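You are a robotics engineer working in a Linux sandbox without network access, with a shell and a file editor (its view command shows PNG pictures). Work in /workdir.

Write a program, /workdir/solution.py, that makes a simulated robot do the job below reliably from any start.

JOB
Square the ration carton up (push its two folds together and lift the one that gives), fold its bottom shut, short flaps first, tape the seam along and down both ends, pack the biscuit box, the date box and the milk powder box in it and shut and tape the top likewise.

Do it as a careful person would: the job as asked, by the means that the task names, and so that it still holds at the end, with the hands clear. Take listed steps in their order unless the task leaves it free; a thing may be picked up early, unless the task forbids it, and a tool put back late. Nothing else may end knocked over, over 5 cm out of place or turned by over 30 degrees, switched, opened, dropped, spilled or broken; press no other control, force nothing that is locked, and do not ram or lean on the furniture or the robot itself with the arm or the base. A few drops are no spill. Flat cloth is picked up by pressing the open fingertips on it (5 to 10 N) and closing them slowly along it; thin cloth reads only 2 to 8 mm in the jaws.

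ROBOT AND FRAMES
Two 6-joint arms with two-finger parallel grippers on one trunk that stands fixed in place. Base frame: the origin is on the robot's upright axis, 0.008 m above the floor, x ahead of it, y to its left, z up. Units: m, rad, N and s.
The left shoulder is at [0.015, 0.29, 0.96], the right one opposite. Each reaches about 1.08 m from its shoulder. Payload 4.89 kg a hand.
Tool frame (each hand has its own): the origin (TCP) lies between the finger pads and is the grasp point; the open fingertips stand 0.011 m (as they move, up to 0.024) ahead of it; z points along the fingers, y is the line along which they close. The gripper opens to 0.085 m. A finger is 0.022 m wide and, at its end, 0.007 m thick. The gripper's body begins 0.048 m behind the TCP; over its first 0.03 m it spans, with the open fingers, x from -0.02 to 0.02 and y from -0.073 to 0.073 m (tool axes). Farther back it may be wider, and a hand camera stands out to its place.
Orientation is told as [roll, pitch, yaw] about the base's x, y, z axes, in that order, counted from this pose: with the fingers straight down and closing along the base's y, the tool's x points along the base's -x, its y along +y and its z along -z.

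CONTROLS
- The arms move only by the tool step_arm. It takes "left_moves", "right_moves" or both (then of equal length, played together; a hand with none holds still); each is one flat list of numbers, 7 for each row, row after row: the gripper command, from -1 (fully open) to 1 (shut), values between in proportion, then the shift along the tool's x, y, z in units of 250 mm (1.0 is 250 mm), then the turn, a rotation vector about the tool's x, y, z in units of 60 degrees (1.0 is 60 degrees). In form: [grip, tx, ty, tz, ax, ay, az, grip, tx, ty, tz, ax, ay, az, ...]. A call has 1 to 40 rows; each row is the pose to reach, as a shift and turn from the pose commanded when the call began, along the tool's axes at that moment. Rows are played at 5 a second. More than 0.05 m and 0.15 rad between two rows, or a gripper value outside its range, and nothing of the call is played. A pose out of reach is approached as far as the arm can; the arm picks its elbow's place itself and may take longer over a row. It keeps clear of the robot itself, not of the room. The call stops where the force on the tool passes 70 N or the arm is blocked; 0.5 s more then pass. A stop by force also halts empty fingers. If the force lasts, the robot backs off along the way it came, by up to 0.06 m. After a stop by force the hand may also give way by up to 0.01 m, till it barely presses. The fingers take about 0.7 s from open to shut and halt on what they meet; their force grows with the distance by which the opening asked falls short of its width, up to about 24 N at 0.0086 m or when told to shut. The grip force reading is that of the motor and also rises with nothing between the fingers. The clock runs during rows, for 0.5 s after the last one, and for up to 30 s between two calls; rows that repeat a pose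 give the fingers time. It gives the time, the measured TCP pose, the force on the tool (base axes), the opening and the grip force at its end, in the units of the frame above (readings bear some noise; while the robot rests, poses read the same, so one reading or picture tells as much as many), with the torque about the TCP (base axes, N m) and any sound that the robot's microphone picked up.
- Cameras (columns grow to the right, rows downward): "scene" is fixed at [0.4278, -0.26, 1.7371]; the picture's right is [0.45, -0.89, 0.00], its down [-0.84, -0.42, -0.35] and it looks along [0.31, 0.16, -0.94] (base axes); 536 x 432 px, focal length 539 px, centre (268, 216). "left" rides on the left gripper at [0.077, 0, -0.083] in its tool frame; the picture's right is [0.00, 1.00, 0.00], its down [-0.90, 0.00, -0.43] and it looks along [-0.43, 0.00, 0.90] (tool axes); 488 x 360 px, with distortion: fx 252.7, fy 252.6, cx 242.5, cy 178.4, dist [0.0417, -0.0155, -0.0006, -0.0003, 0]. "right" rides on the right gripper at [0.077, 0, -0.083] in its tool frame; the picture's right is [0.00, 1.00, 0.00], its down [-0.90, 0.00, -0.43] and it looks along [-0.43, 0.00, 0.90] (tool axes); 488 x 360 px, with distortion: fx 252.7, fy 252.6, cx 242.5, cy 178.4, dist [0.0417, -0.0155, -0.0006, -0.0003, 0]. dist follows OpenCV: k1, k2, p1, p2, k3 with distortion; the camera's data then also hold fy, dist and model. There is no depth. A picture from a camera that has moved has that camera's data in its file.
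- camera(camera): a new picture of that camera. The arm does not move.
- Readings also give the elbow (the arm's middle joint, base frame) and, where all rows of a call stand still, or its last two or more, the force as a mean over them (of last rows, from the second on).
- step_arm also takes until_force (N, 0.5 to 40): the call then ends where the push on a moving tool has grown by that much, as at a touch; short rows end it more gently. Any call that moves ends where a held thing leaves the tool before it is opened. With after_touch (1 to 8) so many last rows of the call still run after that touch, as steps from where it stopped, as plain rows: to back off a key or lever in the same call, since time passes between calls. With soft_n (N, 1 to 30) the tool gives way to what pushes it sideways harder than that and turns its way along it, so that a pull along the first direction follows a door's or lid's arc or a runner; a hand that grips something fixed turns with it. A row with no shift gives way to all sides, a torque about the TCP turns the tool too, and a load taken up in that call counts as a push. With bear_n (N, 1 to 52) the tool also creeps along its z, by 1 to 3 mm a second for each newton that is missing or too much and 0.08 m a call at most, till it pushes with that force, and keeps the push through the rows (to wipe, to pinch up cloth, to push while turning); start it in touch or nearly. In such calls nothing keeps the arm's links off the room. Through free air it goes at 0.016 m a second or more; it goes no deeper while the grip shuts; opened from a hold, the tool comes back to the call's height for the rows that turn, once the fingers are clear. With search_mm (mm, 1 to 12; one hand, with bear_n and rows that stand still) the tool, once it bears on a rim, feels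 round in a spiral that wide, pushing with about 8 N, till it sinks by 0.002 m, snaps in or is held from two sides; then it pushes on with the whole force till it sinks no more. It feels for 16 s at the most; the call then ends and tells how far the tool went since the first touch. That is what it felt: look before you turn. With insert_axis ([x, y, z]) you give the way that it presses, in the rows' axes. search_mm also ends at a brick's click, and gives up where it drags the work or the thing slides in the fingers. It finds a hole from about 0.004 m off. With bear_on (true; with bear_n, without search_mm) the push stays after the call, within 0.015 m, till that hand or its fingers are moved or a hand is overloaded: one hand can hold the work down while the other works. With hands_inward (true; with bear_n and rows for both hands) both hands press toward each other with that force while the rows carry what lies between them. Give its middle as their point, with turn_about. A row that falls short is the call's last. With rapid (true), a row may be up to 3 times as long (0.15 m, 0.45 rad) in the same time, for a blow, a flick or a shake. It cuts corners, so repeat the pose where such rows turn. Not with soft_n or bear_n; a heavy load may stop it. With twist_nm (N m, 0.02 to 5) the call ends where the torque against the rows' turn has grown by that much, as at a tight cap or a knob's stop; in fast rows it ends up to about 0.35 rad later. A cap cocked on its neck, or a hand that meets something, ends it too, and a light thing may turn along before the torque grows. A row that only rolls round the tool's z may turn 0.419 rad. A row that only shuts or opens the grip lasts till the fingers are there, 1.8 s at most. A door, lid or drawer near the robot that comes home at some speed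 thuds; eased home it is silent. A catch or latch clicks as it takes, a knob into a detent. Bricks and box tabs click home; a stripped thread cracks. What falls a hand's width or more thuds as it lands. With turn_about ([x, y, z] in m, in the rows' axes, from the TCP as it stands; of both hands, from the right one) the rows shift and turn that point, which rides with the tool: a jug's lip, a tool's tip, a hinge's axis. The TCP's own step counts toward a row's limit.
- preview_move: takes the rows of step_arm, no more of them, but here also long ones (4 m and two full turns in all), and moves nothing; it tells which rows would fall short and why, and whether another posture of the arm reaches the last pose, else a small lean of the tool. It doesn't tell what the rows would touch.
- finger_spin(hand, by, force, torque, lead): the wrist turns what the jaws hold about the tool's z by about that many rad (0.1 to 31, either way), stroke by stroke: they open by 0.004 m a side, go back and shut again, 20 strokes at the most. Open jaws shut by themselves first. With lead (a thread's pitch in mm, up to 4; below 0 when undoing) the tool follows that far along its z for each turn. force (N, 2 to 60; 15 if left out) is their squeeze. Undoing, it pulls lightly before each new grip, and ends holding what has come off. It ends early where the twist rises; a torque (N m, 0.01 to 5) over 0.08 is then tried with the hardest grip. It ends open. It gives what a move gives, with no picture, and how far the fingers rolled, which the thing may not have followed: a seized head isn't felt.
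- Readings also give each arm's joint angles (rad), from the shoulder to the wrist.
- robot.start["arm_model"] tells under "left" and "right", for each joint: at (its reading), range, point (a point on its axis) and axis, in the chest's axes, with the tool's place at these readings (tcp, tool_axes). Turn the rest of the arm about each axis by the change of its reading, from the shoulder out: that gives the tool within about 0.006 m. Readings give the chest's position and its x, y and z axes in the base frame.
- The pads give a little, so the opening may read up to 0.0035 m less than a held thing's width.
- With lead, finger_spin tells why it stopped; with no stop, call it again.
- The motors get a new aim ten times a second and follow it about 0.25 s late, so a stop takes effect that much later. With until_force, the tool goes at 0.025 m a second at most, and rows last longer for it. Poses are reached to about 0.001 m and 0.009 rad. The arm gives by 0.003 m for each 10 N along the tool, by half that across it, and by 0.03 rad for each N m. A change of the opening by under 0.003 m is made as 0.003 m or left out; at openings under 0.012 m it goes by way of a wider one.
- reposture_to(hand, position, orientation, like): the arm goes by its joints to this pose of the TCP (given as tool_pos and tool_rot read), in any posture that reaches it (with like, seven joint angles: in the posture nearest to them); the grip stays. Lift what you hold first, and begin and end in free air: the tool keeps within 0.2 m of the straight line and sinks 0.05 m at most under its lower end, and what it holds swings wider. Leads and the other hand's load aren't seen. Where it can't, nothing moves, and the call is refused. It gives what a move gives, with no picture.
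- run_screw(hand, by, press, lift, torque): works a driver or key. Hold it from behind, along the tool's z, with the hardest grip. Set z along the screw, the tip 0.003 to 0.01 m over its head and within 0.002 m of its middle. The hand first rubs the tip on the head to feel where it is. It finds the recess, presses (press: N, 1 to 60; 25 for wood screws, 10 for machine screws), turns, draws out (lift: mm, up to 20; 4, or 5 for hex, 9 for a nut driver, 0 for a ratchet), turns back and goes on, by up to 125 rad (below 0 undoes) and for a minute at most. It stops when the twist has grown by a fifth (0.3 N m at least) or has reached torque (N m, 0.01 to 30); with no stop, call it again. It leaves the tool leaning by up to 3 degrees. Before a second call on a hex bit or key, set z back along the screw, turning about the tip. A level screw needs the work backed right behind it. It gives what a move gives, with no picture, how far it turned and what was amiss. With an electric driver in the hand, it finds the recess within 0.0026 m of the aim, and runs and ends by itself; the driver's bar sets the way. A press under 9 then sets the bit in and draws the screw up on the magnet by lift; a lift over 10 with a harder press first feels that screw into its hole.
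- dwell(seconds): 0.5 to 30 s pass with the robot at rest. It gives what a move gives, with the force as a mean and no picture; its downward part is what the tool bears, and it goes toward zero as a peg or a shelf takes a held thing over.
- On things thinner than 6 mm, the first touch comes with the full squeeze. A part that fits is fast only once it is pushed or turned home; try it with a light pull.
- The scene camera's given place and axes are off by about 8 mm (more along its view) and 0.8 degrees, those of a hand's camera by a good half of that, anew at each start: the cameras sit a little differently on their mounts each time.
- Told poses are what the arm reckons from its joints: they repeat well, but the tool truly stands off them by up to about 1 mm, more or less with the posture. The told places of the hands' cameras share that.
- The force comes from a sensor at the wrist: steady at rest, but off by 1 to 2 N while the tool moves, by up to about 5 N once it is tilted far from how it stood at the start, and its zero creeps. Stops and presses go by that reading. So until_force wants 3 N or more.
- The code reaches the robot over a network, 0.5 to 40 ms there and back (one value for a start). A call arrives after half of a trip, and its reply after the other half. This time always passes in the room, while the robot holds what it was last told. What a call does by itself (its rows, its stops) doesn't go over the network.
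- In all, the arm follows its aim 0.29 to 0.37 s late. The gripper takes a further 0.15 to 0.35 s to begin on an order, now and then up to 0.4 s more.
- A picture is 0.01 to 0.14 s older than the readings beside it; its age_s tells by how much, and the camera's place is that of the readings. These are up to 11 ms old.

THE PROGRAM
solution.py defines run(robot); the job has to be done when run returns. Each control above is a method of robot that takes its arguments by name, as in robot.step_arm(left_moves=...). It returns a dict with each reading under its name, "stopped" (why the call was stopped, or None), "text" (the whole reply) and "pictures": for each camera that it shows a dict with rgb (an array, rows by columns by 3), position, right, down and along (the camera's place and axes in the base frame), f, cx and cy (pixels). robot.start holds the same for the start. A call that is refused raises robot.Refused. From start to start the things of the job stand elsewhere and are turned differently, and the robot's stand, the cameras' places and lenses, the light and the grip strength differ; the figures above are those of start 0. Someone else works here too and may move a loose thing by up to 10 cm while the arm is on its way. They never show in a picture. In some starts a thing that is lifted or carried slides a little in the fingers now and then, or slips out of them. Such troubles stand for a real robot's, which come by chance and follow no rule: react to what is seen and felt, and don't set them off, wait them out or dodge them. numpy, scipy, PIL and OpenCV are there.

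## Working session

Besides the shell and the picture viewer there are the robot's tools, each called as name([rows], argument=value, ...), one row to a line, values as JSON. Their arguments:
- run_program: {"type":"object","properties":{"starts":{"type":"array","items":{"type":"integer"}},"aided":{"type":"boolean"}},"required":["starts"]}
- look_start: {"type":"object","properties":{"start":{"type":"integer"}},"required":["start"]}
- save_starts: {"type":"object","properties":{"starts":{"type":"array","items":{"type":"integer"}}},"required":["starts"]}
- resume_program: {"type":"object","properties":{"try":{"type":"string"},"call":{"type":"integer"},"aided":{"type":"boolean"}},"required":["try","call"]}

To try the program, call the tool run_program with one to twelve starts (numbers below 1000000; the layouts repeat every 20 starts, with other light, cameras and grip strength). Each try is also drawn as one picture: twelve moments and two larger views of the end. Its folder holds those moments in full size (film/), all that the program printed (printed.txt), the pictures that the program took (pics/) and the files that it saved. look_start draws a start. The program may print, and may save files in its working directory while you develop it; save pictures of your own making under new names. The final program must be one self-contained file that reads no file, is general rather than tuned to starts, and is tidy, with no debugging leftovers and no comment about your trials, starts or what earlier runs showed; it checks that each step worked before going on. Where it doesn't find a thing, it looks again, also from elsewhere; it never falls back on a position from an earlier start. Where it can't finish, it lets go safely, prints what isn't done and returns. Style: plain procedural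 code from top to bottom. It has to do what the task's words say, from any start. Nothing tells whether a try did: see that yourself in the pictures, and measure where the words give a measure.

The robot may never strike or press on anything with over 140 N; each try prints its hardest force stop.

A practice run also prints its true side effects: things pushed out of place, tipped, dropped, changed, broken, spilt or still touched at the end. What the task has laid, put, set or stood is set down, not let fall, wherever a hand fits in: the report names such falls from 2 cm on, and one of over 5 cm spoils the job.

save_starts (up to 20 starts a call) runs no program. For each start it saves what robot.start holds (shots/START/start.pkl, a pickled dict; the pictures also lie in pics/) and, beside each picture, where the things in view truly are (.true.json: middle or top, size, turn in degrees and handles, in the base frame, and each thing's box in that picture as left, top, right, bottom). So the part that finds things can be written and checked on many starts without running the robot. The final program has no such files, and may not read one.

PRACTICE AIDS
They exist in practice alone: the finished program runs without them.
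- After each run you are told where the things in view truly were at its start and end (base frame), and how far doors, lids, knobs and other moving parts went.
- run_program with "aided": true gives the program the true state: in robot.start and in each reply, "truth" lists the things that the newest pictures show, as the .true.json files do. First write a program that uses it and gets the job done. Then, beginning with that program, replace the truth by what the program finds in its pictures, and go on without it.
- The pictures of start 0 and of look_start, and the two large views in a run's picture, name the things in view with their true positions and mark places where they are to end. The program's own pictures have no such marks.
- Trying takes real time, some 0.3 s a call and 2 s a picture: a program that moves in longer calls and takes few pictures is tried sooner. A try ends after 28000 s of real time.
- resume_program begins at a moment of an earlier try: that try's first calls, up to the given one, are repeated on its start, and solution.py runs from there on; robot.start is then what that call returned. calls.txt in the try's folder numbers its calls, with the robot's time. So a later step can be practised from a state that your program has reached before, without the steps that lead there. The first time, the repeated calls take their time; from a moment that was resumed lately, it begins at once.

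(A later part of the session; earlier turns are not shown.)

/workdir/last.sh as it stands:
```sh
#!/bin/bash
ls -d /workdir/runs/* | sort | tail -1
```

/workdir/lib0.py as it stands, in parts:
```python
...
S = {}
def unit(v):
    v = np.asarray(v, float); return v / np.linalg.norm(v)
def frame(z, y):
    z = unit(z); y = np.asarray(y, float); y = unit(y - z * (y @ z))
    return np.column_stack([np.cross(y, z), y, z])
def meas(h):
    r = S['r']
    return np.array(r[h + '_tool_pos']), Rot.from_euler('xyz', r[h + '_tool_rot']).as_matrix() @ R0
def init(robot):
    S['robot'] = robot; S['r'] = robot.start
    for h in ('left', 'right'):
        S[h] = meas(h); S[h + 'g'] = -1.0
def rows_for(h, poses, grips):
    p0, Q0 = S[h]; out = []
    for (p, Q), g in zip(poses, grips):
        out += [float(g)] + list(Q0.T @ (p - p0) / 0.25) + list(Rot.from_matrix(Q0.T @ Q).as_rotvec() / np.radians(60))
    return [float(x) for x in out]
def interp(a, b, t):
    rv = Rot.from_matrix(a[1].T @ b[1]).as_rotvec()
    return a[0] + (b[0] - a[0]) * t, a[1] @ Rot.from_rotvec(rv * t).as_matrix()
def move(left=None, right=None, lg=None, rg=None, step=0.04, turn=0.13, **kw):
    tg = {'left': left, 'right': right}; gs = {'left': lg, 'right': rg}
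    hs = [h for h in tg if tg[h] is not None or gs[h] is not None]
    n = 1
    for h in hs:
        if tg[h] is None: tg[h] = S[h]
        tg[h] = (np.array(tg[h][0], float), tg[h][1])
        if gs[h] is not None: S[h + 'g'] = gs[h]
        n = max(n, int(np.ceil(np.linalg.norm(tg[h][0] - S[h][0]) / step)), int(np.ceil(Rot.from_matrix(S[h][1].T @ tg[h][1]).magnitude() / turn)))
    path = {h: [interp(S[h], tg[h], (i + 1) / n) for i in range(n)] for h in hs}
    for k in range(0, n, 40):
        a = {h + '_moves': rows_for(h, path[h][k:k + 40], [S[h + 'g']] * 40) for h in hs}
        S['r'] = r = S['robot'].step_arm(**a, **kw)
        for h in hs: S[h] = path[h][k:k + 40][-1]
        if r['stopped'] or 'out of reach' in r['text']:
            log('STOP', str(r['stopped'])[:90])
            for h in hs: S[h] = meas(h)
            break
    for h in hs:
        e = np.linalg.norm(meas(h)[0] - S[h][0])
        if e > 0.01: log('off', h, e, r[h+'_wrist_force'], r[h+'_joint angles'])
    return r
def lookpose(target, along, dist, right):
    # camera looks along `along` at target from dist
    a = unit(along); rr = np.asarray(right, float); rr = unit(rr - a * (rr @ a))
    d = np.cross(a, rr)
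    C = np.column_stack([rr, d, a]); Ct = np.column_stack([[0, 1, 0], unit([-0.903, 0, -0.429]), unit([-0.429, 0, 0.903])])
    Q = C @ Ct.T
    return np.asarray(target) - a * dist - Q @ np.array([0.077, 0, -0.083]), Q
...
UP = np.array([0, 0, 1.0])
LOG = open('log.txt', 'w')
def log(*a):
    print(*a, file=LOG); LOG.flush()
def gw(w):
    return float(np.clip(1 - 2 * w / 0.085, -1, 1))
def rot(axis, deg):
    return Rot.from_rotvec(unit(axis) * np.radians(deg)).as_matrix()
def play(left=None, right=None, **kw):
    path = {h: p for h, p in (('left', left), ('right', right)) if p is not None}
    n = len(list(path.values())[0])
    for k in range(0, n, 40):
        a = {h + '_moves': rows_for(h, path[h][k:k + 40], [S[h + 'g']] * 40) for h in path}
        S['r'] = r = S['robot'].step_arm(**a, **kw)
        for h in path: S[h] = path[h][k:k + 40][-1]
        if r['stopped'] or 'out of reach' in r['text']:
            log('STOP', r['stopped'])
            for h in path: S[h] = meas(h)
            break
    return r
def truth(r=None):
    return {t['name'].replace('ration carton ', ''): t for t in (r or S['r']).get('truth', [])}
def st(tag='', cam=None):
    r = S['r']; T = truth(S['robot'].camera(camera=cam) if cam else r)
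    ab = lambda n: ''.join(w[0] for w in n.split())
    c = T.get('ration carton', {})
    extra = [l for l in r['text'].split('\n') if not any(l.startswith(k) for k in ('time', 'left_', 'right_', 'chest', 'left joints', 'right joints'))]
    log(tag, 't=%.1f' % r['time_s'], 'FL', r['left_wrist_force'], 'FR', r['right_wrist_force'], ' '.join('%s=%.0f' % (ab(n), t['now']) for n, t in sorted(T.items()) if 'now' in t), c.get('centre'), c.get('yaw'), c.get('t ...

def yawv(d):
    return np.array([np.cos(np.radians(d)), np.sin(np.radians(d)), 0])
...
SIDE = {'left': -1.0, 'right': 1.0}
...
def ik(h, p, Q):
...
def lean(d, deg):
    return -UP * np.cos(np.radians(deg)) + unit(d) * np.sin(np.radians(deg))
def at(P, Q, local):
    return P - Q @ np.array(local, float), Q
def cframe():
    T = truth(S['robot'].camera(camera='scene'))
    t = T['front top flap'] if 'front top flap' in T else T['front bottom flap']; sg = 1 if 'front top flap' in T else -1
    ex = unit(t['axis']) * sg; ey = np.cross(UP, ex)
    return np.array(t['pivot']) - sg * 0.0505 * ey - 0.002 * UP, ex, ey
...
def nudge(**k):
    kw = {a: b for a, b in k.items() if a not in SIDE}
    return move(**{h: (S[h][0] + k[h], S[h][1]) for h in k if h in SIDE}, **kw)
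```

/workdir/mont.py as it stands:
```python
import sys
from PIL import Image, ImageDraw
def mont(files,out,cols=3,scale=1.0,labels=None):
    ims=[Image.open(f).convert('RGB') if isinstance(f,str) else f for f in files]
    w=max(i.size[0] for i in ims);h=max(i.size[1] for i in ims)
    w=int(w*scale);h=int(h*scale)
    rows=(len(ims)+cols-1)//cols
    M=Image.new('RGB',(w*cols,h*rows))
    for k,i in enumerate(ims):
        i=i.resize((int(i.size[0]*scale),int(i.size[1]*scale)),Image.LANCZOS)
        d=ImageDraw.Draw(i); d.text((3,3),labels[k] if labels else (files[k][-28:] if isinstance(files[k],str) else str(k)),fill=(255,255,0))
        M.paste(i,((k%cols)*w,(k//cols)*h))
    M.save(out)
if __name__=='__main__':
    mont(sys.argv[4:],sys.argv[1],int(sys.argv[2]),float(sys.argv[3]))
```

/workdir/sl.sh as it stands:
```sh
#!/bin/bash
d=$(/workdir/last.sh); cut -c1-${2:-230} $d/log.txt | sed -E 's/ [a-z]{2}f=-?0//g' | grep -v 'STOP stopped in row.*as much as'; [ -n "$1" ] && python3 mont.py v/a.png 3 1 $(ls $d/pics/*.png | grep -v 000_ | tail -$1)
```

resume_program(try="017_start16", call=33, aided=true)

```text
start 16: the program ran to its end; ended at 187 s after 37 calls; force stops 0; side effects: ration carton front bottom is still touched; picture: runs/018_start16/film.png
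truly, at the start (base frame, m): ration carton middle [0.419, -0.167, 0.742], turned -85.0 degrees; biscuit box middle [0.298, 0.154, 0.758], turned -78.0 degrees; ration carton inside top [0.375, -0.171, 0.829], turned -85.0 degrees; date box middle [0.413, 0.021, 0.756], turned 152.0 degrees; milk powder box middle [0.532, 0.141, 0.76], turned -12.0 degrees; ration carton back top flap middle [0.529, -0.327, 0.752], turned to 0.0 degrees (shut 90.0, open 0.0); ration carton back wall middle [0.435, -0.336, 0.752], turned to 178.0 degrees (shut 90.0, open 0.0); red tape gun middle [0.49, -0.603, 0.769], turned 15.0 degrees; ration carton back bottom flap middle [0.342, -0.345, 0.752], turned to 0.0 degrees (shut 90.0, open 0.0); ration carton front top flap middle [0.512, -0.158, 0.742], turned to 0.0 degrees (shut 90.0, open 0.0); leaflet middle [0.819, -0.214, 0.873], turned -85.0 degrees; ration carton left top flap middle [0.505, -0.124, 0.749], turned to 0.0 degrees (shut 90.0, open 0.0); ration carton left wall middle [0.416, -0.132, 0.749], turned to 2.0 degrees (shut 90.0, open 0.0); ration carton front bottom flap middle [0.326, -0.176, 0.742], turned to 0.0 degrees (shut 90.0, open 0.0); ration carton left bottom flap middle [0.326, -0.141, 0.749], turned to 0.0 degrees (shut 90.0, open 0.0)
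truly, at the end (base frame, m): ration carton middle [0.526, -0.077, 0.742], turned -90.0 degrees; biscuit box middle [0.65, 0.35, 0.758], turned 0.0 degrees; ration carton inside top [0.481, -0.077, 0.829], turned -90.0 degrees; date box middle [0.8, 0.2, 0.756], turned 180.0 degrees; milk powder box middle [0.799, 0.33, 0.76], turned 0.0 degrees; ration carton front bottom flap middle [0.432, -0.076, 0.742], turned to -0.0 degrees (shut 90.0, open 0.0); ration carton right bottom flap middle [0.435, -0.195, 0.829], turned to -1.3 degrees (shut 90.0, open 0.0); ration carton right wall middle [0.525, -0.195, 0.829], turned to 92.6 degrees (shut 90.0, open 0.0); ration carton right top flap middle [0.615, -0.196, 0.829], turned to -0.0 degrees (shut 90.0, open 0.0); ration carton back bottom flap middle [0.432, -0.069, 0.916], turned to 0.0 degrees (shut 90.0, open 0.0); ration carton left bottom flap middle [0.437, 0.049, 0.829], turned to 0.0 degrees (shut 90.0, open 0.0); ration carton back wall middle [0.526, -0.069, 0.916], turned to 87.4 degrees (shut 90.0, open 0.0); ration carton left wall middle [0.527, 0.049, 0.829], turned to 92.6 degrees (shut 90.0, open 0.0); ration carton front top flap middle [0.62, -0.078, 0.742], turned to 0.0 degrees (shut 90.0, open 0.0); ration carton back top flap middle [0.62, -0.07, 0.916], turned to 0.0 degrees (shut 90.0, open 0.0); ration carton left top flap middle [0.617, 0.048, 0.829], turned to 0.2 degrees (shut 90.0, open 0.0)
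truly, parts that move: ration carton back top flap turns from 90 (shut) to 0 (open) degrees: 0 at the start, 0 to 0 on the way, 0 at the end; ration carton back wall turns from 90 (shut) to 0 (open) degrees: 178 at the start, 45.6 to 178 on the way, 87.4 at the end; ration carton back bottom flap turns from 90 (shut) to 0 (open) degrees: 0 at the start, 0 to 0 on the way, 0 at the end; ration carton front top flap turns from 90 (shut) to 0 (open) degrees: 0 at the start, 0 to 0 on the way, 0 at the end; ration carton left top flap turns from 90 (shut) to 0 (open) degrees: 0 at the start, 0 to 0.2 on the way, 0.2 at the end; ration carton left wall turns from 90 (shut) to 0 (open) degrees: 2 at the start, 2 to 134.4 on the way, 92.6 at the end; ration carton front bottom flap turns from 90 (shut) to 0 (open) degrees: 0 at the start, 0 to 0 on the way, -0 at the end; ration carton left bottom flap turns from 90 (shut) to 0 (open) degrees: 0 at the start, 0 to 0 on the way, 0 at the end
```

```bash
cd /workdir && ./sl.sh 4
```

```text
[ 0.5265 -0.0865  0.74  ] [-0.01 -1.    0.  ]
touch t=68.2 FL [-0.2, 2.4, -0.1] FR [-0.1, -0.5, 0.4] bw=178 lw=2 [0.526, -0.085, 0.742] -90.0 0 
off left 0.011724461570795956 [0.1, 32.4, 4.0] [0.464, 0.606, 0.0, 1.85, 2.44, 1.604, -1.114]
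off right 0.011057577085382473 [-0.8, -33.8, 0.8] [-0.204, 0.396, 0.0, 2.262, 2.665, 1.595, -1.768]
pushed t=71.3 FL [0.1, 32.4, 4.0] FR [-0.8, -33.8, 0.8] bw=178 lw=2 [0.527, -0.085, 0.742] -90.0 0 
10 t=75.9 FL [0.5, 26.6, 5.7] FR [-1.1, -26.5, 2.4] bw=170 lw=10 [0.527, -0.085, 0.742] -90.0 0 
30 t=79.6 FL [-0.3, 4.0, 1.0] FR [-0.5, -4.2, 0.6] bw=152 lw=28 [0.526, -0.084, 0.743] -90.0 0 
60 t=83.2 FL [-1.5, 6.7, 11.0] FR [0.3, -3.7, 2.3] bw=119 lw=61 [0.526, -0.083, 0.745] -90.0 1 
80 t=85.9 FL [-3.9, 6.4, 15.3] FR [-0.5, -1.6, 1.3] bw=98 lw=82 [0.526, -0.083, 0.746] -91.0 2 
85 t=87.5 FL [-4.1, 6.5, 14.9] FR [-0.6, -1.3, 1.2] bw=93 lw=87 [0.526, -0.083, 0.746] -90.0 2 
STOP stopped in row 16 (left hand): the held thing left the tool; the commanded pose is now the measured one
32 t=91.8 FL [-0.1, 1.4, 0.7] FR [0.3, -0.6, 0.9] bw=135 lw=45 [0.526, -0.085, 0.742] -91.0 0 ['stopped in row 16 (left hand): the held thing left the tool; the commanded pose is now the measure
free t=94.5 FL [-0.5, 0.9, 0.6] FR [-0.2, -0.4, 0.6] bw=150 lw=30 [0.526, -0.079, 0.742] -90.0 0 
in t=101.7 FL [0.9, 0.5, 2.8] FR [-0.4, 0.4, 1.0] bw=153 lw=27 [0.526, -0.077, 0.742] -90.0 0 
pinned t=104.6 FL [1.3, 1.7, 11.9] FR [-0.2, 0.2, 0.9] bw=153 lw=27 [0.526, -0.077, 0.742] -90.0 0 
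under t=108.7 FL [1.2, 1.5, 12.0] FR [0.7, -0.5, 0.2] bw=155 lw=25 [0.526, -0.077, 0.742] -90.0 0 
90 t=115.3 FL [1.1, 1.3, 12.1] FR [1.2, -2.1, 0.6] bw=91 lw=89 [0.526, -0.077, 0.742] -90.0 0 
top 120 t=119.0 FL [1.0, 1.3, 12.1] FR [-0.1, -1.3, 0.9] bw=61 lw=119 [0.526, -0.077, 0.742] -90.0 0 
back t=123.6 FL [0.9, 1.7, 12.1] FR [-0.5, 0.4, 0.3] bw=126 lw=54 [0.526, -0.077, 0.742] -90.0 0 
90 t=126.3 FL [1.2, 1.3, 11.7] FR [0.0, -1.5, -0.3] bw=91 lw=89 [0.526, -0.077, 0.742] -90.0 0 
top 135 t=129.9 FL [1.1, 1.0, 11.8] FR [-0.9, -0.9, 0.7] bw=46 lw=134 rbf=-1 [0.526, -0.077, 0.742] -90.0 0 
back t=134.6 FL [1.0, 1.8, 12.3] FR [0.8, -0.3, -0.4] bw=109 lw=71 rbf=-1 [0.526, -0.077, 0.742] -90.0 0 
90 t=137.2 FL [1.5, 1.1, 11.6] FR [-0.8, -0.6, 0.2] bw=91 lw=89 rbf=-1 [0.526, -0.077, 0.742] -90.0 0 
top t=140.9 FL [0.9, 0.9, 11.8] FR [-0.6, -1.3, 0.7] bw=46 lw=134 rbf=-2 rw=134 [0.526, -0.077, 0.742] -90.0 0 
dwelt t=161.4 FL [1.2, 1.3, 12.1] FR [-0.7, -0.7, 0.5] bw=46 lw=134 rbf=-2 rw=134 [0.526, -0.077, 0.742] -90.0 0 
back t=166.1 FL [1.0, 1.3, 12.3] FR [0.1, 0.0, -0.2] bw=87 lw=93 rbf=-1 rw=93 [0.526, -0.077, 0.742] -90.0 0 
dwelt t=186.6 FL [1.2, 1.3, 12.0] FR [0.2, 0.2, -0.2] bw=87 lw=93 rbf=-1 rw=93 [0.526, -0.077, 0.742] -90.0 0 
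```

```bash
cd /workdir && tail -2 runs/018_start16/calls.txt && python3 - <<'EOF'
import re
s=open('lib0.py').read()
a=s.index('def play('); b=s.index('def truth(')
s=s[:a]+'''def play(left=None, right=None, **kw):
    path = {h: p for h, p in (('left', left), ('right', right)) if p is not None}
    n = len(list(path.values())[0]); k = 0
    while k < n:
        a = {h + '_moves': rows_for(h, path[h][k:k + 40], [S[h + 'g']] * 40) for h in path}
        S['r'] = r = S['robot'].step_arm(**a, **kw)
        for h in path: S[h] = path[h][k:k + 40][-1]
        if r['stopped'] or 'out of reach' in r['text']:
            log('STOP', r['stopped'], '' if r['stopped'] else [l for l in r['text'].split('\\n') if 'reach' in l])
            for h in path: S[h] = meas(h)
            if r['stopped'] and 'left the tool' in r['stopped']:
                k += max(int(r['stopped'].split('row ')[1].split()[0].strip(':')) - 2, 0); continue
            break
        k += 40
    return r
'''+s[b:]
a=s.index('    for k in range(0, n, 40):\n        a = {h'); b=s.index('def lookpose')
s=s[:a]+'    return play(**path, **kw)\n'+s[b:]
open('lib0.py','w').write(s)
EOF
cat > t1.py <<'EOF'
exec(open('lib0.py').read().replace("open('log.txt', 'w')","open('/dev/null','w')"))
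for C,yaw in [((0.526,-0.077),-90),((0.45,-0.1),-110),((0.6,0.0),-70)]:
  ex=yawv(yaw); ey=np.cross(UP,ex)
  for beta in (35,50):
    print(C,yaw,beta)
    for psi,zz in [(60,0.087),(45,0.18),(0,0.18),(-30,0.136),(-45,0.136)]:
        o=[]
        for h in SIDE:
            sg=SIDE[h]; Q=rot(ex,psi)@frame(lean(-sg*ex,90-beta),-sg*ey)
            p,Q=at(np.array([*C,0.74+zz])+sg*0.124*ex,Q,[-0.011,0,0.02])
            o.append(np.round(ik(h,p,Q),2))
        print('  ',psi,*o)
EOF
python3 t1.py
```

```text
69 186.6 s dwell
70 186.6 s camera
(0.526, -0.077) -90 35
   60 [ 0.05  0.98  2.29  4.35  0.66 -1.53] [-0.41  0.87  2.53  3.83  0.32 -2.25]
   45 [ 0.05  0.53  2.38  3.74  0.65 -1.51] [-0.38  0.26  2.54  2.97  0.42 -2.26]
   0 [ 0.04  0.31  2.17  2.53  0.61 -1.5 ] [-0.3   0.18  2.18  1.97  0.67 -2.06]
   -30 [ 0.03  0.47  1.95  1.94  0.59 -1.52] [-0.26  0.42  1.95  1.59  0.77 -1.89]
   -45 [ 0.03  0.55  1.81  1.61  0.59 -1.53] [-0.24  0.52  1.82  1.37  0.8  -1.81]
(0.526, -0.077) -90 50
   60 [ 0.2   0.9   2.36  4.37  1.05 -1.46] [-0.32  0.92  2.57  4.33  0.61 -1.85]
   45 [ 0.18  0.4   2.41  3.68  1.01 -1.42] [-0.29  0.22  2.59  3.37  0.69 -1.89]
   0 [ 0.13  0.25  2.08  2.44  0.88 -1.4 ] [-0.2   0.12  2.15  2.1   0.89 -1.83]
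   -30 [ 0.11  0.47  1.81  1.84  0.82 -1.44] [-0.16  0.4   1.86  1.63  0.96 -1.74]
   -45 [ 0.1   0.58  1.64  1.5   0.8  -1.47] [-0.15  0.53  1.7   1.36  0.99 -1.7 ]
(0.45, -0.1) -110 35
   60 [ 0.05  0.89  2.27  3.85  0.38 -1.98] [-0.74  2.    2.89 -0.93  0.33 -2.21]
   45 [ 0.07  0.44  2.31  3.12  0.45 -2.04] [-0.67  0.16  3.09  3.55  0.44 -2.12]
   0 [ 0.12  0.35  1.97  2.01  0.65 -1.96] [-0.53 -0.33  2.68  2.1   0.63 -1.88]
   -30 [ 0.15  0.56  1.71  1.54  0.73 -1.84] [-0.49  0.03  2.51  1.87  0.69 -1.76]
   -45 [ 0.16  0.66  1.57  1.29  0.76 -1.77] [-0.48  0.15  2.41  1.66  0.71 -1.71]
(0.45, -0.1) -110 50
   60 [ 0.13  0.87  2.35  4.14  0.69 -1.74] [-0.36  1.68  2.84 -0.72  0.87 -1.58]
   45 [ 0.15  0.37  2.37  3.37  0.74 -1.78] [-0.36  0.19  3.03  4.01  0.87 -1.58]
   0 [ 0.2   0.29  1.94  2.11  0.88 -1.76] [-0.35 -0.36  2.6   2.24  0.87 -1.57]
   -30 [ 0.22  0.55  1.62  1.56  0.94 -1.71] [-0.35  0.01  2.4   1.88  0.87 -1.57]
   -45 [ 0.23  0.68  1.43  1.26  0.96 -1.67] [-0.35  0.16  2.27  1.64  0.87 -1.57]
(0.6, 0.0) -70 35
   60 [ 0.01  1.01  2.36  4.57  0.94 -1.35] [-0.15  0.81  2.01  2.98  0.29 -2.54]
   45 [-0.01  0.55  2.46  4.02  0.88 -1.26] [-0.13  0.51  1.96  2.43  0.42 -2.5 ]
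   0 [-0.09  0.29  2.33  2.97  0.66 -1.14] [-0.06  0.57  1.55  1.61  0.72 -2.22]
   -30 [-0.13  0.41  2.17  2.38  0.53 -1.19] [-0.02  0.81  1.24  1.2   0.85 -2.  ]
   -45 [-0.14  0.45  2.06  2.    0.48 -1.25] [-0.01  0.92  1.05  0.95  0.89 -1.89]
(0.6, 0.0) -70 50
   60 [ 0.2   0.92  2.39  4.47  1.37 -1.3 ] [-0.11  0.84  2.1   3.61  0.51 -2.04]
   45 [ 0.16  0.4   2.45  3.82  1.27 -1.2 ] [-0.09  0.46  2.08  2.92  0.62 -2.1 ]
   0 [ 0.01  0.19  2.22  2.7   0.92 -1.12] [ 0.01  0.5   1.58  1.8   0.92 -2.01]
   -30 [-0.06  0.38  2.01  2.12  0.76 -1.2 ] [ 0.05  0.79  1.17  1.27  1.05 -1.87]
   -45 [-0.08  0.47  1.87  1.77  0.7  -1.27] [ 0.06  0.95  0.92  0.96  1.09 -1.8 ]
```

```bash
cd /workdir && cat >> lib0.py <<'EOF'
def roll(c, ex, h0, h1, sq=0.003):
    ey = np.cross(UP, ex)
    def pose(h, psi, z, gap):
        sg = SIDE[h]; Q = rot(ex, psi) @ frame(lean(-sg * ex, 40), -sg * ey)
        return at(c + z * UP + sg * (0.1237 + gap) * ex, Q, [-0.011, 0, 0.019])
    def both(psi, z, gap, **k): return move(**{h: pose(h, psi, z, gap) for h in SIDE}, **k)
    both(40, h0 + 0.2, 0.06, lg=gw(0.06), rg=gw(0.06)); both(40, h0, 0.04); both(40, h0, 0.008, step=0.01); st('near')
    both(40, h0, 0.0, step=0.002); st('zero'); both(40, h0, -sq, step=0.002); st('sq', 'scene')
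    both(40, 0.18, -sq, step=0.01); st('up')
    play(**{h: [pose(h, a, 0.18, -sq) for a in np.linspace(40, -50, 30)] for h in SIDE}); st('turned', 'scene')
    both(-50, h1, -sq, step=0.005); st('down'); both(-50, h1, 0.04, step=0.004); st('free'); both(-50, h1 + 0.2, 0.06); both(0, h1 + 0.2, 0.06); st('up', 'scene')
EOF
cat > e7.py <<'EOF'
def run(robot):
    init(robot)
    S['leftg'] = S['rightg'] = gw(0.05)
    c, ex, ey = cframe(); log(c, ex)
    nudge(left=0.01 * UP, right=0.03 * ex); nudge(left=-0.05 * ey + 0.03 * UP, right=0.1 * UP); nudge(left=0.25 * UP, right=0.05 * UP)
    roll(c, ex, 0.089, 0.136)
EOF
cat lib0.py e7.py > solution.py
```

```text
(no output)
```

resume_program(try="018_start16", call=70, aided=true)

```text
start 16: the program ran to its end; ended at 220 s after 19 calls; force stops 0; side effects: none; picture: runs/019_start16/film.png
truly, at the start (base frame, m): ration carton middle [0.419, -0.167, 0.742], turned -85.0 degrees; biscuit box middle [0.298, 0.154, 0.758], turned -78.0 degrees; ration carton inside top [0.375, -0.171, 0.829], turned -85.0 degrees; date box middle [0.413, 0.021, 0.756], turned 152.0 degrees; milk powder box middle [0.532, 0.141, 0.76], turned -12.0 degrees; ration carton back top flap middle [0.529, -0.327, 0.752], turned to 0.0 degrees (shut 90.0, open 0.0); ration carton back wall middle [0.435, -0.336, 0.752], turned to 178.0 degrees (shut 90.0, open 0.0); red tape gun middle [0.49, -0.603, 0.769], turned 15.0 degrees; ration carton back bottom flap middle [0.342, -0.345, 0.752], turned to 0.0 degrees (shut 90.0, open 0.0); ration carton front top flap middle [0.512, -0.158, 0.742], turned to 0.0 degrees (shut 90.0, open 0.0); leaflet middle [0.819, -0.214, 0.873], turned -85.0 degrees; ration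 carton left top flap middle [0.505, -0.124, 0.749], turned to 0.0 degrees (shut 90.0, open 0.0); ration carton left wall middle [0.416, -0.132, 0.749], turned to 2.0 degrees (shut 90.0, open 0.0); ration carton front bottom flap middle [0.326, -0.176, 0.742], turned to 0.0 degrees (shut 90.0, open 0.0); ration carton left bottom flap middle [0.326, -0.141, 0.749], turned to 0.0 degrees (shut 90.0, open 0.0)
truly, at the end (base frame, m): ration carton middle [0.442, -0.078, 0.877], turned -92.0 degrees; biscuit box middle [0.65, 0.35, 0.758], turned 0.0 degrees; ration carton inside top [0.529, -0.08, 0.922], turned -92.0 degrees; date box middle [0.8, 0.2, 0.756], turned 180.0 degrees; milk powder box middle [0.799, 0.33, 0.76], turned 0.0 degrees; ration carton right bottom flap middle [0.526, -0.201, 0.967], turned to -1.3 degrees (shut 90.0, open 0.0); ration carton left bottom flap middle [0.532, 0.044, 0.967], turned to 0.0 degrees (shut 90.0, open 0.0); ration carton right wall middle [0.526, -0.2, 0.877], turned to 91.2 degrees (shut 90.0, open 0.0); ration carton left wall middle [0.532, 0.044, 0.877], turned to 91.2 degrees (shut 90.0, open 0.0); ration carton front bottom flap middle [0.442, -0.078, 0.971], turned to -0.0 degrees (shut 90.0, open 0.0); ration carton back bottom flap middle [0.616, -0.079, 0.971], turned to 0.0 degrees (shut 90.0, open 0.0); ration carton back wall middle [0.616, -0.079, 0.877], turned to 88.8 degrees (shut 90.0, open 0.0); ration carton right top flap middle [0.526, -0.2, 0.787], turned to -0.0 degrees (shut 90.0, open 0.0); ration carton left top flap middle [0.532, 0.044, 0.787], turned to 0.2 degrees (shut 90.0, open 0.0); ration carton front top flap middle [0.442, -0.078, 0.783], turned to 0.2 degrees (shut 90.0, open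 0.0); ration carton back top flap middle [0.616, -0.079, 0.783], turned to 0.1 degrees (shut 90.0, open 0.0)
truly, parts that move: ration carton back top flap turns from 90 (shut) to 0 (open) degrees: 0 at the start, 0 to 0.2 on the way, 0.1 at the end; ration carton back wall turns from 90 (shut) to 0 (open) degrees: 178 at the start, 45.6 to 178 on the way, 88.8 at the end; ration carton back bottom flap turns from 90 (shut) to 0 (open) degrees: 0 at the start, 0 to 0 on the way, 0 at the end; ration carton front top flap turns from 90 (shut) to 0 (open) degrees: 0 at the start, 0 to 0.2 on the way, 0.2 at the end; ration carton left top flap turns from 90 (shut) to 0 (open) degrees: 0 at the start, 0 to 0.2 on the way, 0.2 at the end; ration carton left wall turns from 90 (shut) to 0 (open) degrees: 2 at the start, 2 to 134.4 on the way, 91.2 at the end; ration carton front bottom flap turns from 90 (shut) to 0 (open) degrees: 0 at the start, 0 to 0 on the way, -0 at the end; ration carton left bottom flap turns from 90 (shut) to 0 (open) degrees: 0 at the start, 0 to 0 on the way, 0 at the end
```

```bash
cd /workdir && ./sl.sh 3
```

```text
[ 0.5265 -0.0775  0.74  ] [-0.01 -1.    0.  ]
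near t=197.5 FL [-0.8, 1.5, 3.1] FR [0.3, -1.1, 0.1] bw=87 lw=93 rbf=-1 rw=93 [0.526, -0.077, 0.742] -90.0 0 
zero t=199.0 FL [-0.6, 2.2, 3.4] FR [0.3, -2.7, 0.1] bw=90 lw=90 rbf=-1 rw=90 [0.526, -0.077, 0.742] -90.0 0 
sq t=200.0 FL [-0.6, 10.4, 3.2] FR [0.8, -10.4, -0.5] bw=90 lw=90 rbf=-1 rw=90 [0.526, -0.077, 0.742] -90.0 0 
up t=202.7 FL [-0.4, 10.4, 2.5] FR [0.7, -9.4, -0.6] bw=90 lw=90 rbf=-1 rw=90 [0.526, -0.078, 0.833] -91.0 0 
turned t=209.3 FL [-0.7, 8.4, 1.4] FR [0.2, -7.7, -0.7] bw=88 lw=92 rbf=-1 rw=92 [0.442, -0.078, 0.919] -92.0 90 
down t=212.7 FL [0.0, 7.4, 4.3] FR [-0.3, -9.3, 3.4] bw=89 lw=91 rbf=-1 rw=91 [0.442, -0.078, 0.877] -92.0 90 
STOP stopped in row 4 (right hand): the held thing left the tool; the commanded pose is now the measured one 
free t=216.2 FL [-0.6, 0.3, 2.2] FR [-0.2, 0.5, -0.6] bw=89 lw=91 rbf=-1 rw=91 [0.442, -0.078, 0.877] -92.0 90 
up t=220.2 FL [-1.5, 1.7, 1.8] FR [0.1, -0.7, 0.2] bw=89 lw=91 rbf=-1 rw=91 [0.442, -0.078, 0.877] -92.0 90 
```

View /workdir/v/a.png

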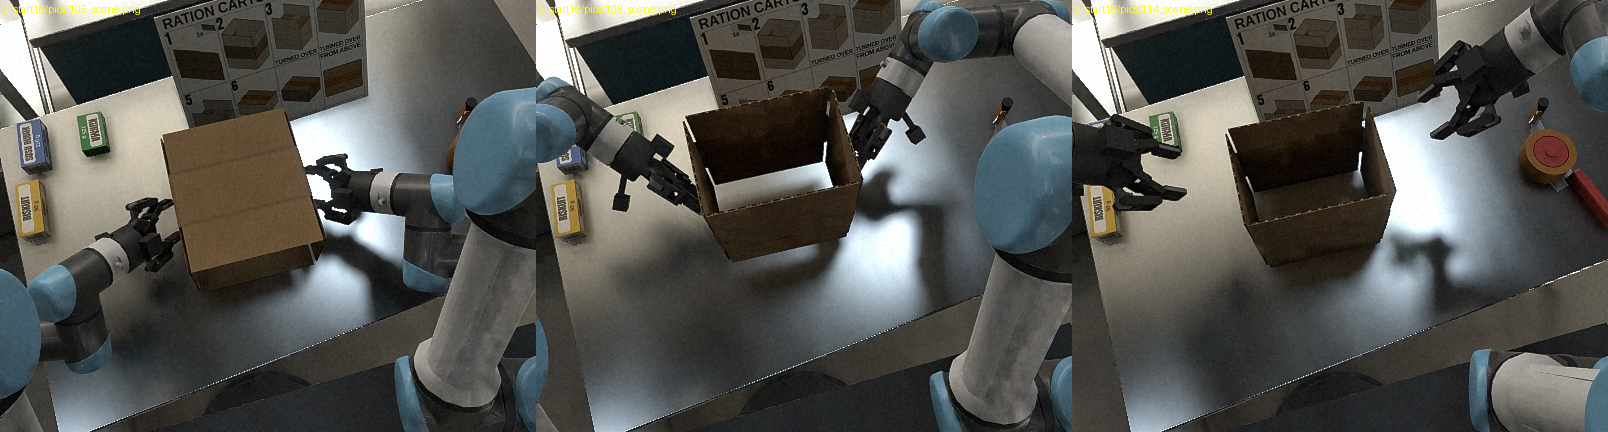

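```bash
cd /workdir && tail -1 runs/019_start16/calls.txt && cat >> lib0.py <<'EOF'
def tip(P, Q, n, w=0.0):
    # fingertips' middle over P, resting on a plane through P with outward normal n
    d = Q.T @ n
    return P + n * (0.011 * abs(d[0]) + (w / 2 + 0.007) * abs(d[1])) - Q[:, 2] * 0.024, Q
def short_pose(C, ex, h, a, r=0.06, gap=0.0):
    sg = SIDE[h]; ey = np.cross(UP, ex); t = np.radians(a)
    n = sg * ex * np.cos(t) + UP * np.sin(t); d = -sg * ex * np.sin(t) + UP * np.cos(t)
    Q = frame(lean(-sg * ex, np.interp(a, [0, 90, 135], [45, 30, 15])), -sg * ey)
    return tip(C + 0.047 * UP + sg * 0.122 * ex + r * d + (0.002 + gap) * n, Q, n)
def long_pose(C, ex, h, a, r=0.06, gap=0.0):
    sg = SIDE[h]; ey = np.cross(UP, ex); t = np.radians(a)
    n = sg * ey * np.cos(t) + UP * np.sin(t); d = -sg * ey * np.sin(t) + UP * np.cos(t)
    Q = rot(ex, -sg * np.interp(a, [0, 90], [25, 10])) @ frame(lean(-sg * ex, 35), -sg * ey)
    return tip(C + 0.051 * UP + sg * 0.087 * ey + r * d + (0.002 + gap) * n, Q, n)
def cup():
    T = truth(S['robot'].camera(camera='scene'))
    ex = yawv(T['ration carton']['yaw']); a, b = np.array(T['left wall']['centre']), np.array(T['right wall']['centre'])
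    return (a + b) / 2, unit((b - a) * [1, 1, 0])
EOF
cat > e8.py <<'EOF'
def run(robot):
    init(robot)
    S['leftg'] = S['rightg'] = 1
    C, ex = cup(); log(C, ex)
    move(**{h: short_pose(C, ex, h, 0, gap=0.03) for h in SIDE}); st('pre')
    def sweep(f, a, b, n, cam=None):
        play(**{h: [f(C, ex, h, x) for x in np.linspace(a, b, n)] for h in SIDE}); st(b, cam)
    move(**{h: short_pose(C, ex, h, 0) for h in SIDE})
    sweep(short_pose, 0, 60, 12); sweep(short_pose, 60, 90, 8); sweep(short_pose, 90, 135, 10, 'scene')
    sweep(short_pose, 135, 50, 16); sweep(short_pose, 50, 135, 16)
    S['r'] = robot.dwell(seconds=15); sweep(short_pose, 135, 60, 16)
    nudge(left=0.12 * UP - 0.02 * ex, right=0.12 * UP + 0.02 * ex); st('up', 'scene')
    C, ex = cup(); log(C, ex)
    move(**{h: long_pose(C, ex, h, 0, r=0.14, gap=0.02) for h in SIDE}); move(**{h: long_pose(C, ex, h, 0, gap=0.02) for h in SIDE}); move(**{h: long_pose(C, ex, h, 0) for h in SIDE}); st('pre')
    sweep(long_pose, 0, 45, 10); sweep(long_pose, 45, 80, 10); sweep(long_pose, 80, 90, 4, 'scene')
    sweep(long_pose, 90, 20, 14); sweep(long_pose, 20, 90, 14)
    for k in range(5):
        S['r'] = robot.dwell(seconds=30); sweep(long_pose, 90, 35, 10); sweep(long_pose, 35, 90, 10)
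    sweep(long_pose, 90, 93, 3); sweep(long_pose, 93, 96, 3);  sweep(long_pose, 96, 100, 3, 'scene')
EOF
cat lib0.py e8.py > solution.py
```

```text
89 220.3 s camera
```

resume_program(try="019_start16", call=89, aided=true)

```text
start 16: the program crashed; ended at 269 s after 20 calls; force stops 2, the hardest at 92 N; side effects: ration carton back bottom is still touched; ration carton front bottom is still touched; picture: runs/020_start16/film.png
truly, at the start (base frame, m): ration carton middle [0.419, -0.167, 0.742], turned -85.0 degrees; biscuit box middle [0.298, 0.154, 0.758], turned -78.0 degrees; ration carton inside top [0.375, -0.171, 0.829], turned -85.0 degrees; date box middle [0.413, 0.021, 0.756], turned 152.0 degrees; milk powder box middle [0.532, 0.141, 0.76], turned -12.0 degrees; ration carton back top flap middle [0.529, -0.327, 0.752], turned to 0.0 degrees (shut 90.0, open 0.0); ration carton back wall middle [0.435, -0.336, 0.752], turned to 178.0 degrees (shut 90.0, open 0.0); red tape gun middle [0.49, -0.603, 0.769], turned 15.0 degrees; ration carton back bottom flap middle [0.342, -0.345, 0.752], turned to 0.0 degrees (shut 90.0, open 0.0); ration carton front top flap middle [0.512, -0.158, 0.742], turned to 0.0 degrees (shut 90.0, open 0.0); leaflet middle [0.819, -0.214, 0.873], turned -85.0 degrees; ration carton left top flap middle [0.505, -0.124, 0.749], turned to 0.0 degrees (shut 90.0, open 0.0); ration carton left wall middle [0.416, -0.132, 0.749], turned to 2.0 degrees (shut 90.0, open 0.0); ration carton front bottom flap middle [0.326, -0.176, 0.742], turned to 0.0 degrees (shut 90.0, open 0.0); ration carton left bottom flap middle [0.326, -0.141, 0.749], turned to 0.0 degrees (shut 90.0, open 0.0)
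truly, at the end (base frame, m): ration carton middle [0.444, -0.075, 0.877], turned -94.0 degrees; biscuit box middle [0.65, 0.35, 0.758], turned 0.0 degrees; ration carton inside top [0.53, -0.082, 0.922], turned -94.0 degrees; date box middle [0.8, 0.2, 0.756], turned 180.0 degrees; milk powder box middle [0.799, 0.33, 0.76], turned 0.0 degrees; ration carton front bottom flap middle [0.457, -0.076, 0.969], turned to 18.5 degrees (shut 90.0, open 0.0); ration carton back bottom flap middle [0.603, -0.087, 0.969], turned to 18.4 degrees (shut 90.0, open 0.0); ration carton back wall middle [0.617, -0.088, 0.877], turned to 90.1 degrees (shut 90.0, open 0.0); ration carton left bottom flap middle [0.537, -0.003, 0.93], turned to 82.2 degrees (shut 90.0, open 0.0); ration carton right bottom flap middle [0.524, -0.161, 0.93], turned to 82.2 degrees (shut 90.0, open 0.0); ration carton left wall middle [0.54, 0.04, 0.877], turned to 89.9 degrees (shut 90.0, open 0.0); ration carton right wall middle [0.521, -0.203, 0.877], turned to 89.9 degrees (shut 90.0, open 0.0); ration carton front top flap middle [0.445, -0.075, 0.783], turned to 1.3 degrees (shut 90.0, open 0.0); ration carton back top flap middle [0.617, -0.088, 0.783], turned to 0.2 degrees (shut 90.0, open 0.0); ration carton left top flap middle [0.54, 0.04, 0.787], turned to 0.2 degrees (shut 90.0, open 0.0); ration carton right top flap middle [0.521, -0.203, 0.787], turned to -0.0 degrees (shut 90.0, open 0.0)
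truly, parts that move: ration carton back top flap turns from 90 (shut) to 0 (open) degrees: 0 at the start, 0 to 0.7 on the way, 0.2 at the end; ration carton back wall turns from 90 (shut) to 0 (open) degrees: 178 at the start, 87.4 to 178 on the way, 90.1 at the end; ration carton back bottom flap turns from 90 (shut) to 0 (open) degrees: 0 at the start, 0 to 18.4 on the way, 18.4 at the end; ration carton front top flap turns from 90 (shut) to 0 (open) degrees: 0 at the start, -0.1 to 1.3 on the way, 1.3 at the end; ration carton left top flap turns from 90 (shut) to 0 (open) degrees: 0 at the start, 0 to 0.2 on the way, 0.2 at the end; ration carton left wall turns from 90 (shut) to 0 (open) degrees: 2 at the start, 2 to 92.6 on the way, 89.9 at the end; ration carton front bottom flap turns from 90 (shut) to 0 (open) degrees: 0 at the start, 0 to 18.5 on the way, 18.5 at the end; ration carton left bottom flap turns from 90 (shut) to 0 (open) degrees: 0 at the start, 0 to 134.7 on the way, 82.2 at the end
Traceback (most recent call last):
  File "solution.py", line 174, in run
    sweep(long_pose, 0, 45, 10); sweep(long_pose, 45, 80, 10); sweep(long_pose, 80, 90, 4, 'scene')
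                                                               ~~~~~^^^^^^^^^^^^^^^^^^^^^^^^^^^^^^^
  File "solution.py", line 166, in sweep
    play(**{h: [f(C, ex, h, x) for x in np.linspace(a, b, n)] for h in SIDE}); st(b, cam)
    ~~~~^^^^^^^^^^^^^^^^^^^^^^^^^^^^^^^^^^^^^^^^^^^^^^^^^^^^^^^^^^^^^^^^^^^^^
  File "solution.py", line 57, in play
    S['r'] = r = S['robot'].step_arm(**a, **kw)
                 ~~~~~~~~~~~~~~~~~~~^^^^^^^^^^^
Refused: row 1 steps farther than a row can; nothing moved
```

```bash
cd /workdir && ./sl.sh 5
```

```text
[ 0.529 -0.078  0.877] [-0.0246 -0.9997  0.    ]
pre t=222.2 FL [-1.3, 1.4, 2.2] FR [-0.3, -0.3, 0.1] bw=89 lw=91 rbf=-1 rw=91 [0.442, -0.078, 0.877] -92.0 90 
60 t=226.1 FL [-1.2, 5.4, 5.4] FR [0.2, -5.0, 3.1] bw=90 lbf=56 lw=90 rbf=58 rw=90 [0.443, -0.077, 0.877] -91.0 90 
90 t=228.3 FL [-0.7, 4.8, 5.9] FR [-0.8, -2.1, 4.5] bw=90 lbf=88 lw=90 rbf=88 rw=90 [0.442, -0.077, 0.877] -91.0 90 
135 t=231.0 FL [-1.0, 0.3, 4.7] FR [-0.2, 1.5, 4.1] btf=1 bw=90 lbf=134 lw=90 rbf=132 rw=90 [0.443, -0.077, 0.877] -91.0 90 
50 t=234.9 FL [-0.9, 1.2, 1.3] FR [0.4, 0.0, 0.4] bw=90 lbf=70 lw=90 rbf=69 rw=90 [0.442, -0.077, 0.877] -91.0 90 
135 t=238.7 FL [-1.9, 0.0, 4.3] FR [1.6, 1.2, 4.0] btf=1 bw=90 lbf=134 lw=90 rbf=133 rw=90 [0.443, -0.077, 0.877] -91.0 90 
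60 t=258.1 FL [-1.4, 1.3, 1.5] FR [0.7, 0.1, -0.1] btf=1 bw=90 lbf=82 lw=90 rbf=81 rw=90 [0.443, -0.076, 0.877] -91.0 90 
up t=259.5 FL [-1.2, 1.3, 1.8] FR [0.7, -0.8, -0.3] btf=1 bw=90 lbf=82 lw=90 rbf=81 rw=90 [0.443, -0.076, 0.877] -91.0 90 
[ 0.5295 -0.0785  0.877 ] [-0.0206 -0.9998  0.    ]
pre t=264.9 FL [-1.6, 2.2, 2.3] FR [1.2, 0.5, -0.1] btf=1 bw=90 lbf=82 lw=90 rbf=81 rw=90 [0.444, -0.076, 0.877] -91.0 90 
STOP stopped in row 10 (left hand): the force on the tool passed its limit at 81 N (the readings are from after the stop); the commanded pose is now the measured one 
45 t=267.6 FL [-6.4, 3.4, 3.9] FR [5.0, -0.4, 0.4] bbf=18 bw=90 fbf=18 ftf=1 lbf=82 lw=90 rbf=82 rw=90 [0.444, -0.075, 0.877] -94.0 90 ['stops so far: 1, the hardest at 81 N', 'stopped in row 10 (left hand): the
STOP stopped in row 3 (left hand): the force on the tool passed its limit at 92 N (the readings are from after the stop); the commanded pose is now the measured one 
80 t=268.6 FL [-7.0, 3.0, 3.2] FR [6.0, -1.5, -0.5] bbf=18 bw=90 fbf=18 ftf=1 lbf=82 lw=90 rbf=82 rw=90 [0.444, -0.075, 0.877] -94.0 90 ['stops so far: 2, the hardest at 92 N', 'stopped in row 3 (left hand): the
```

View /workdir/v/a.png

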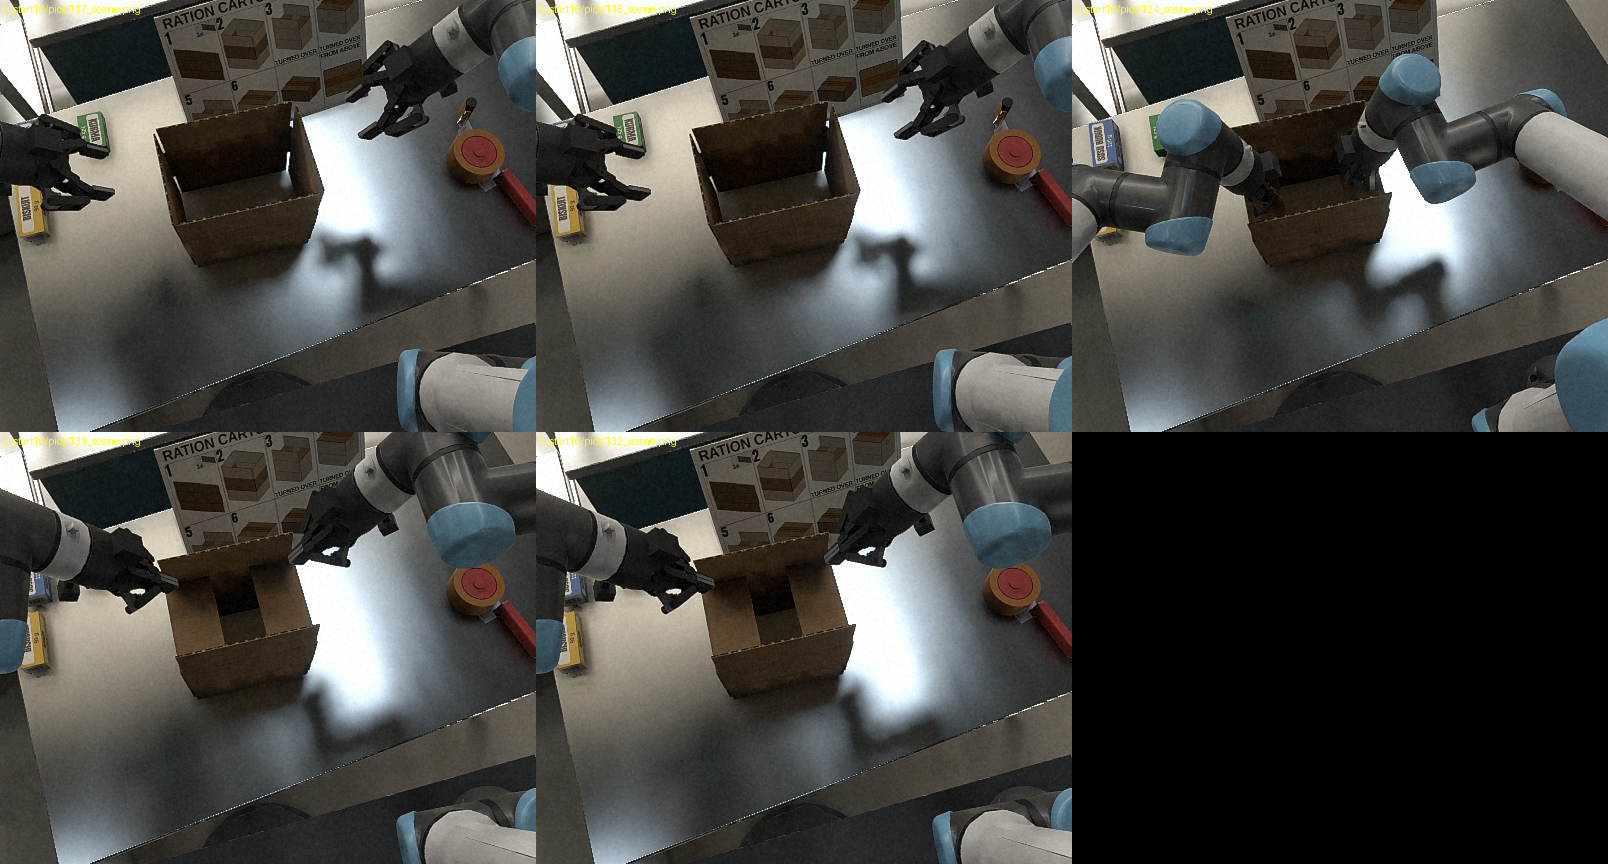

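```bash
cd /workdir && cat > e8.py <<'EOF'
def run(robot):
    init(robot)
    S['leftg'] = S['rightg'] = 1
    C, ex = cup(); log(C, ex)
    move(**{h: short_pose(C, ex, h, 0, gap=0.03) for h in SIDE}); st('pre')
    def sweep(f, a, b, n, cam=None, q=True, **k):
        r = play(**{h: [f(C, ex, h, x) for x in np.linspace(a, b, n)] for h in SIDE}, **k)
        if q: st(b, cam)
        return r['stopped']
    move(**{h: short_pose(C, ex, h, 0) for h in SIDE})
    sweep(short_pose, 0, 125, 25)
    for k in range(6):
        S['r'] = robot.dwell(seconds=30); sweep(short_pose, 125, 60, 10); sweep(short_pose, 60, 125, 10, q=False)
    sweep(short_pose, 125, 150, 6); sweep(short_pose, 150, 60, 14)
    nudge(left=0.12 * UP - 0.02 * ex, right=0.12 * UP + 0.02 * ex); st('up')
    C, ex = cup(); log(C, ex)
    move(**{h: long_pose(C, ex, h, 0, r=0.14, gap=0.02) for h in SIDE}); move(**{h: long_pose(C, ex, h, 0, gap=0.02) for h in SIDE}); move(**{h: long_pose(C, ex, h, 0) for h in SIDE}); st('pre')
    if sweep(long_pose, 0, 45, 10, until_force=15) or sweep(long_pose, 45, 80, 10, until_force=15): return
    sweep(long_pose, 80, 90, 4, 'scene')
    sweep(long_pose, 90, 20, 14); sweep(long_pose, 20, 90, 14)
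    for k in range(5):
        S['r'] = robot.dwell(seconds=30); sweep(long_pose, 90, 35, 10); sweep(long_pose, 35, 90, 10, q=False)
    sweep(long_pose, 90, 93, 3); sweep(long_pose, 93, 96, 3);  sweep(long_pose, 96, 100, 3, 'scene')
EOF
cat lib0.py e8.py > solution.py
```

```text
(no output)
```

resume_program(try="019_start16", call=89, aided=true)

```text
start 16: the program ran to its end; ended at 456 s after 30 calls; force stops 0; side effects: ration carton back bottom is still touched; ration carton front bottom is still touched; picture: runs/021_start16/film.png
truly, at the start (base frame, m): ration carton middle [0.419, -0.167, 0.742], turned -85.0 degrees; biscuit box middle [0.298, 0.154, 0.758], turned -78.0 degrees; ration carton inside top [0.375, -0.171, 0.829], turned -85.0 degrees; date box middle [0.413, 0.021, 0.756], turned 152.0 degrees; milk powder box middle [0.532, 0.141, 0.76], turned -12.0 degrees; ration carton back top flap middle [0.529, -0.327, 0.752], turned to 0.0 degrees (shut 90.0, open 0.0); ration carton back wall middle [0.435, -0.336, 0.752], turned to 178.0 degrees (shut 90.0, open 0.0); red tape gun middle [0.49, -0.603, 0.769], turned 15.0 degrees; ration carton back bottom flap middle [0.342, -0.345, 0.752], turned to 0.0 degrees (shut 90.0, open 0.0); ration carton front top flap middle [0.512, -0.158, 0.742], turned to 0.0 degrees (shut 90.0, open 0.0); leaflet middle [0.819, -0.214, 0.873], turned -85.0 degrees; ration carton left top flap middle [0.505, -0.124, 0.749], turned to 0.0 degrees (shut 90.0, open 0.0); ration carton left wall middle [0.416, -0.132, 0.749], turned to 2.0 degrees (shut 90.0, open 0.0); ration carton front bottom flap middle [0.326, -0.176, 0.742], turned to 0.0 degrees (shut 90.0, open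 0.0); ration carton left bottom flap middle [0.326, -0.141, 0.749], turned to 0.0 degrees (shut 90.0, open 0.0)
truly, at the end (base frame, m): ration carton middle [0.445, -0.073, 0.878], turned -94.0 degrees; biscuit box middle [0.65, 0.35, 0.758], turned 0.0 degrees; ration carton inside top [0.531, -0.079, 0.923], turned -94.0 degrees; date box middle [0.8, 0.2, 0.756], turned 180.0 degrees; milk powder box middle [0.799, 0.33, 0.76], turned 0.0 degrees; ration carton front bottom flap middle [0.459, -0.074, 0.969], turned to 19.2 degrees (shut 90.0, open 0.0); ration carton back bottom flap middle [0.604, -0.083, 0.971], turned to 19.1 degrees (shut 90.0, open 0.0); ration carton back wall middle [0.618, -0.084, 0.879], turned to 90.0 degrees (shut 90.0, open 0.0); ration carton left bottom flap middle [0.537, 0.0, 0.931], turned to 82.7 degrees (shut 90.0, open 0.0); ration carton right bottom flap middle [0.526, -0.157, 0.931], turned to 82.7 degrees (shut 90.0, open 0.0); ration carton left wall middle [0.54, 0.043, 0.879], turned to 90.0 degrees (shut 90.0, open 0.0); ration carton right wall middle [0.524, -0.2, 0.879], turned to 90.0 degrees (shut 90.0, open 0.0); ration carton front top flap middle [0.446, -0.073, 0.784], turned to 0.4 degrees (shut 90.0, open 0.0); ration carton back top flap middle [0.619, -0.084, 0.785], turned to 0.8 degrees (shut 90.0, open 0.0); ration carton left top flap middle [0.54, 0.043, 0.789], turned to 0.2 degrees (shut 90.0, open 0.0); leaflet middle [0.819, -0.214, 0.873], turned -85.0 degrees
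truly, parts that move: ration carton back top flap turns from 90 (shut) to 0 (open) degrees: 0 at the start, 0 to 0.8 on the way, 0.8 at the end; ration carton back wall turns from 90 (shut) to 0 (open) degrees: 178 at the start, 88.8 to 178 on the way, 90 at the end; ration carton back bottom flap turns from 90 (shut) to 0 (open) degrees: 0 at the start, 0 to 19.1 on the way, 19.1 at the end; ration carton front top flap turns from 90 (shut) to 0 (open) degrees: 0 at the start, 0 to 0.5 on the way, 0.4 at the end; ration carton left top flap turns from 90 (shut) to 0 (open) degrees: 0 at the start, 0 to 0.2 on the way, 0.2 at the end; ration carton left wall turns from 90 (shut) to 0 (open) degrees: 2 at the start, 2 to 91.2 on the way, 90 at the end; ration carton front bottom flap turns from 90 (shut) to 0 (open) degrees: 0 at the start, 0 to 19.2 on the way, 19.2 at the end; ration carton left bottom flap turns from 90 (shut) to 0 (open) degrees: 0 at the start, 0 to 149.5 on the way, 82.7 at the end
```

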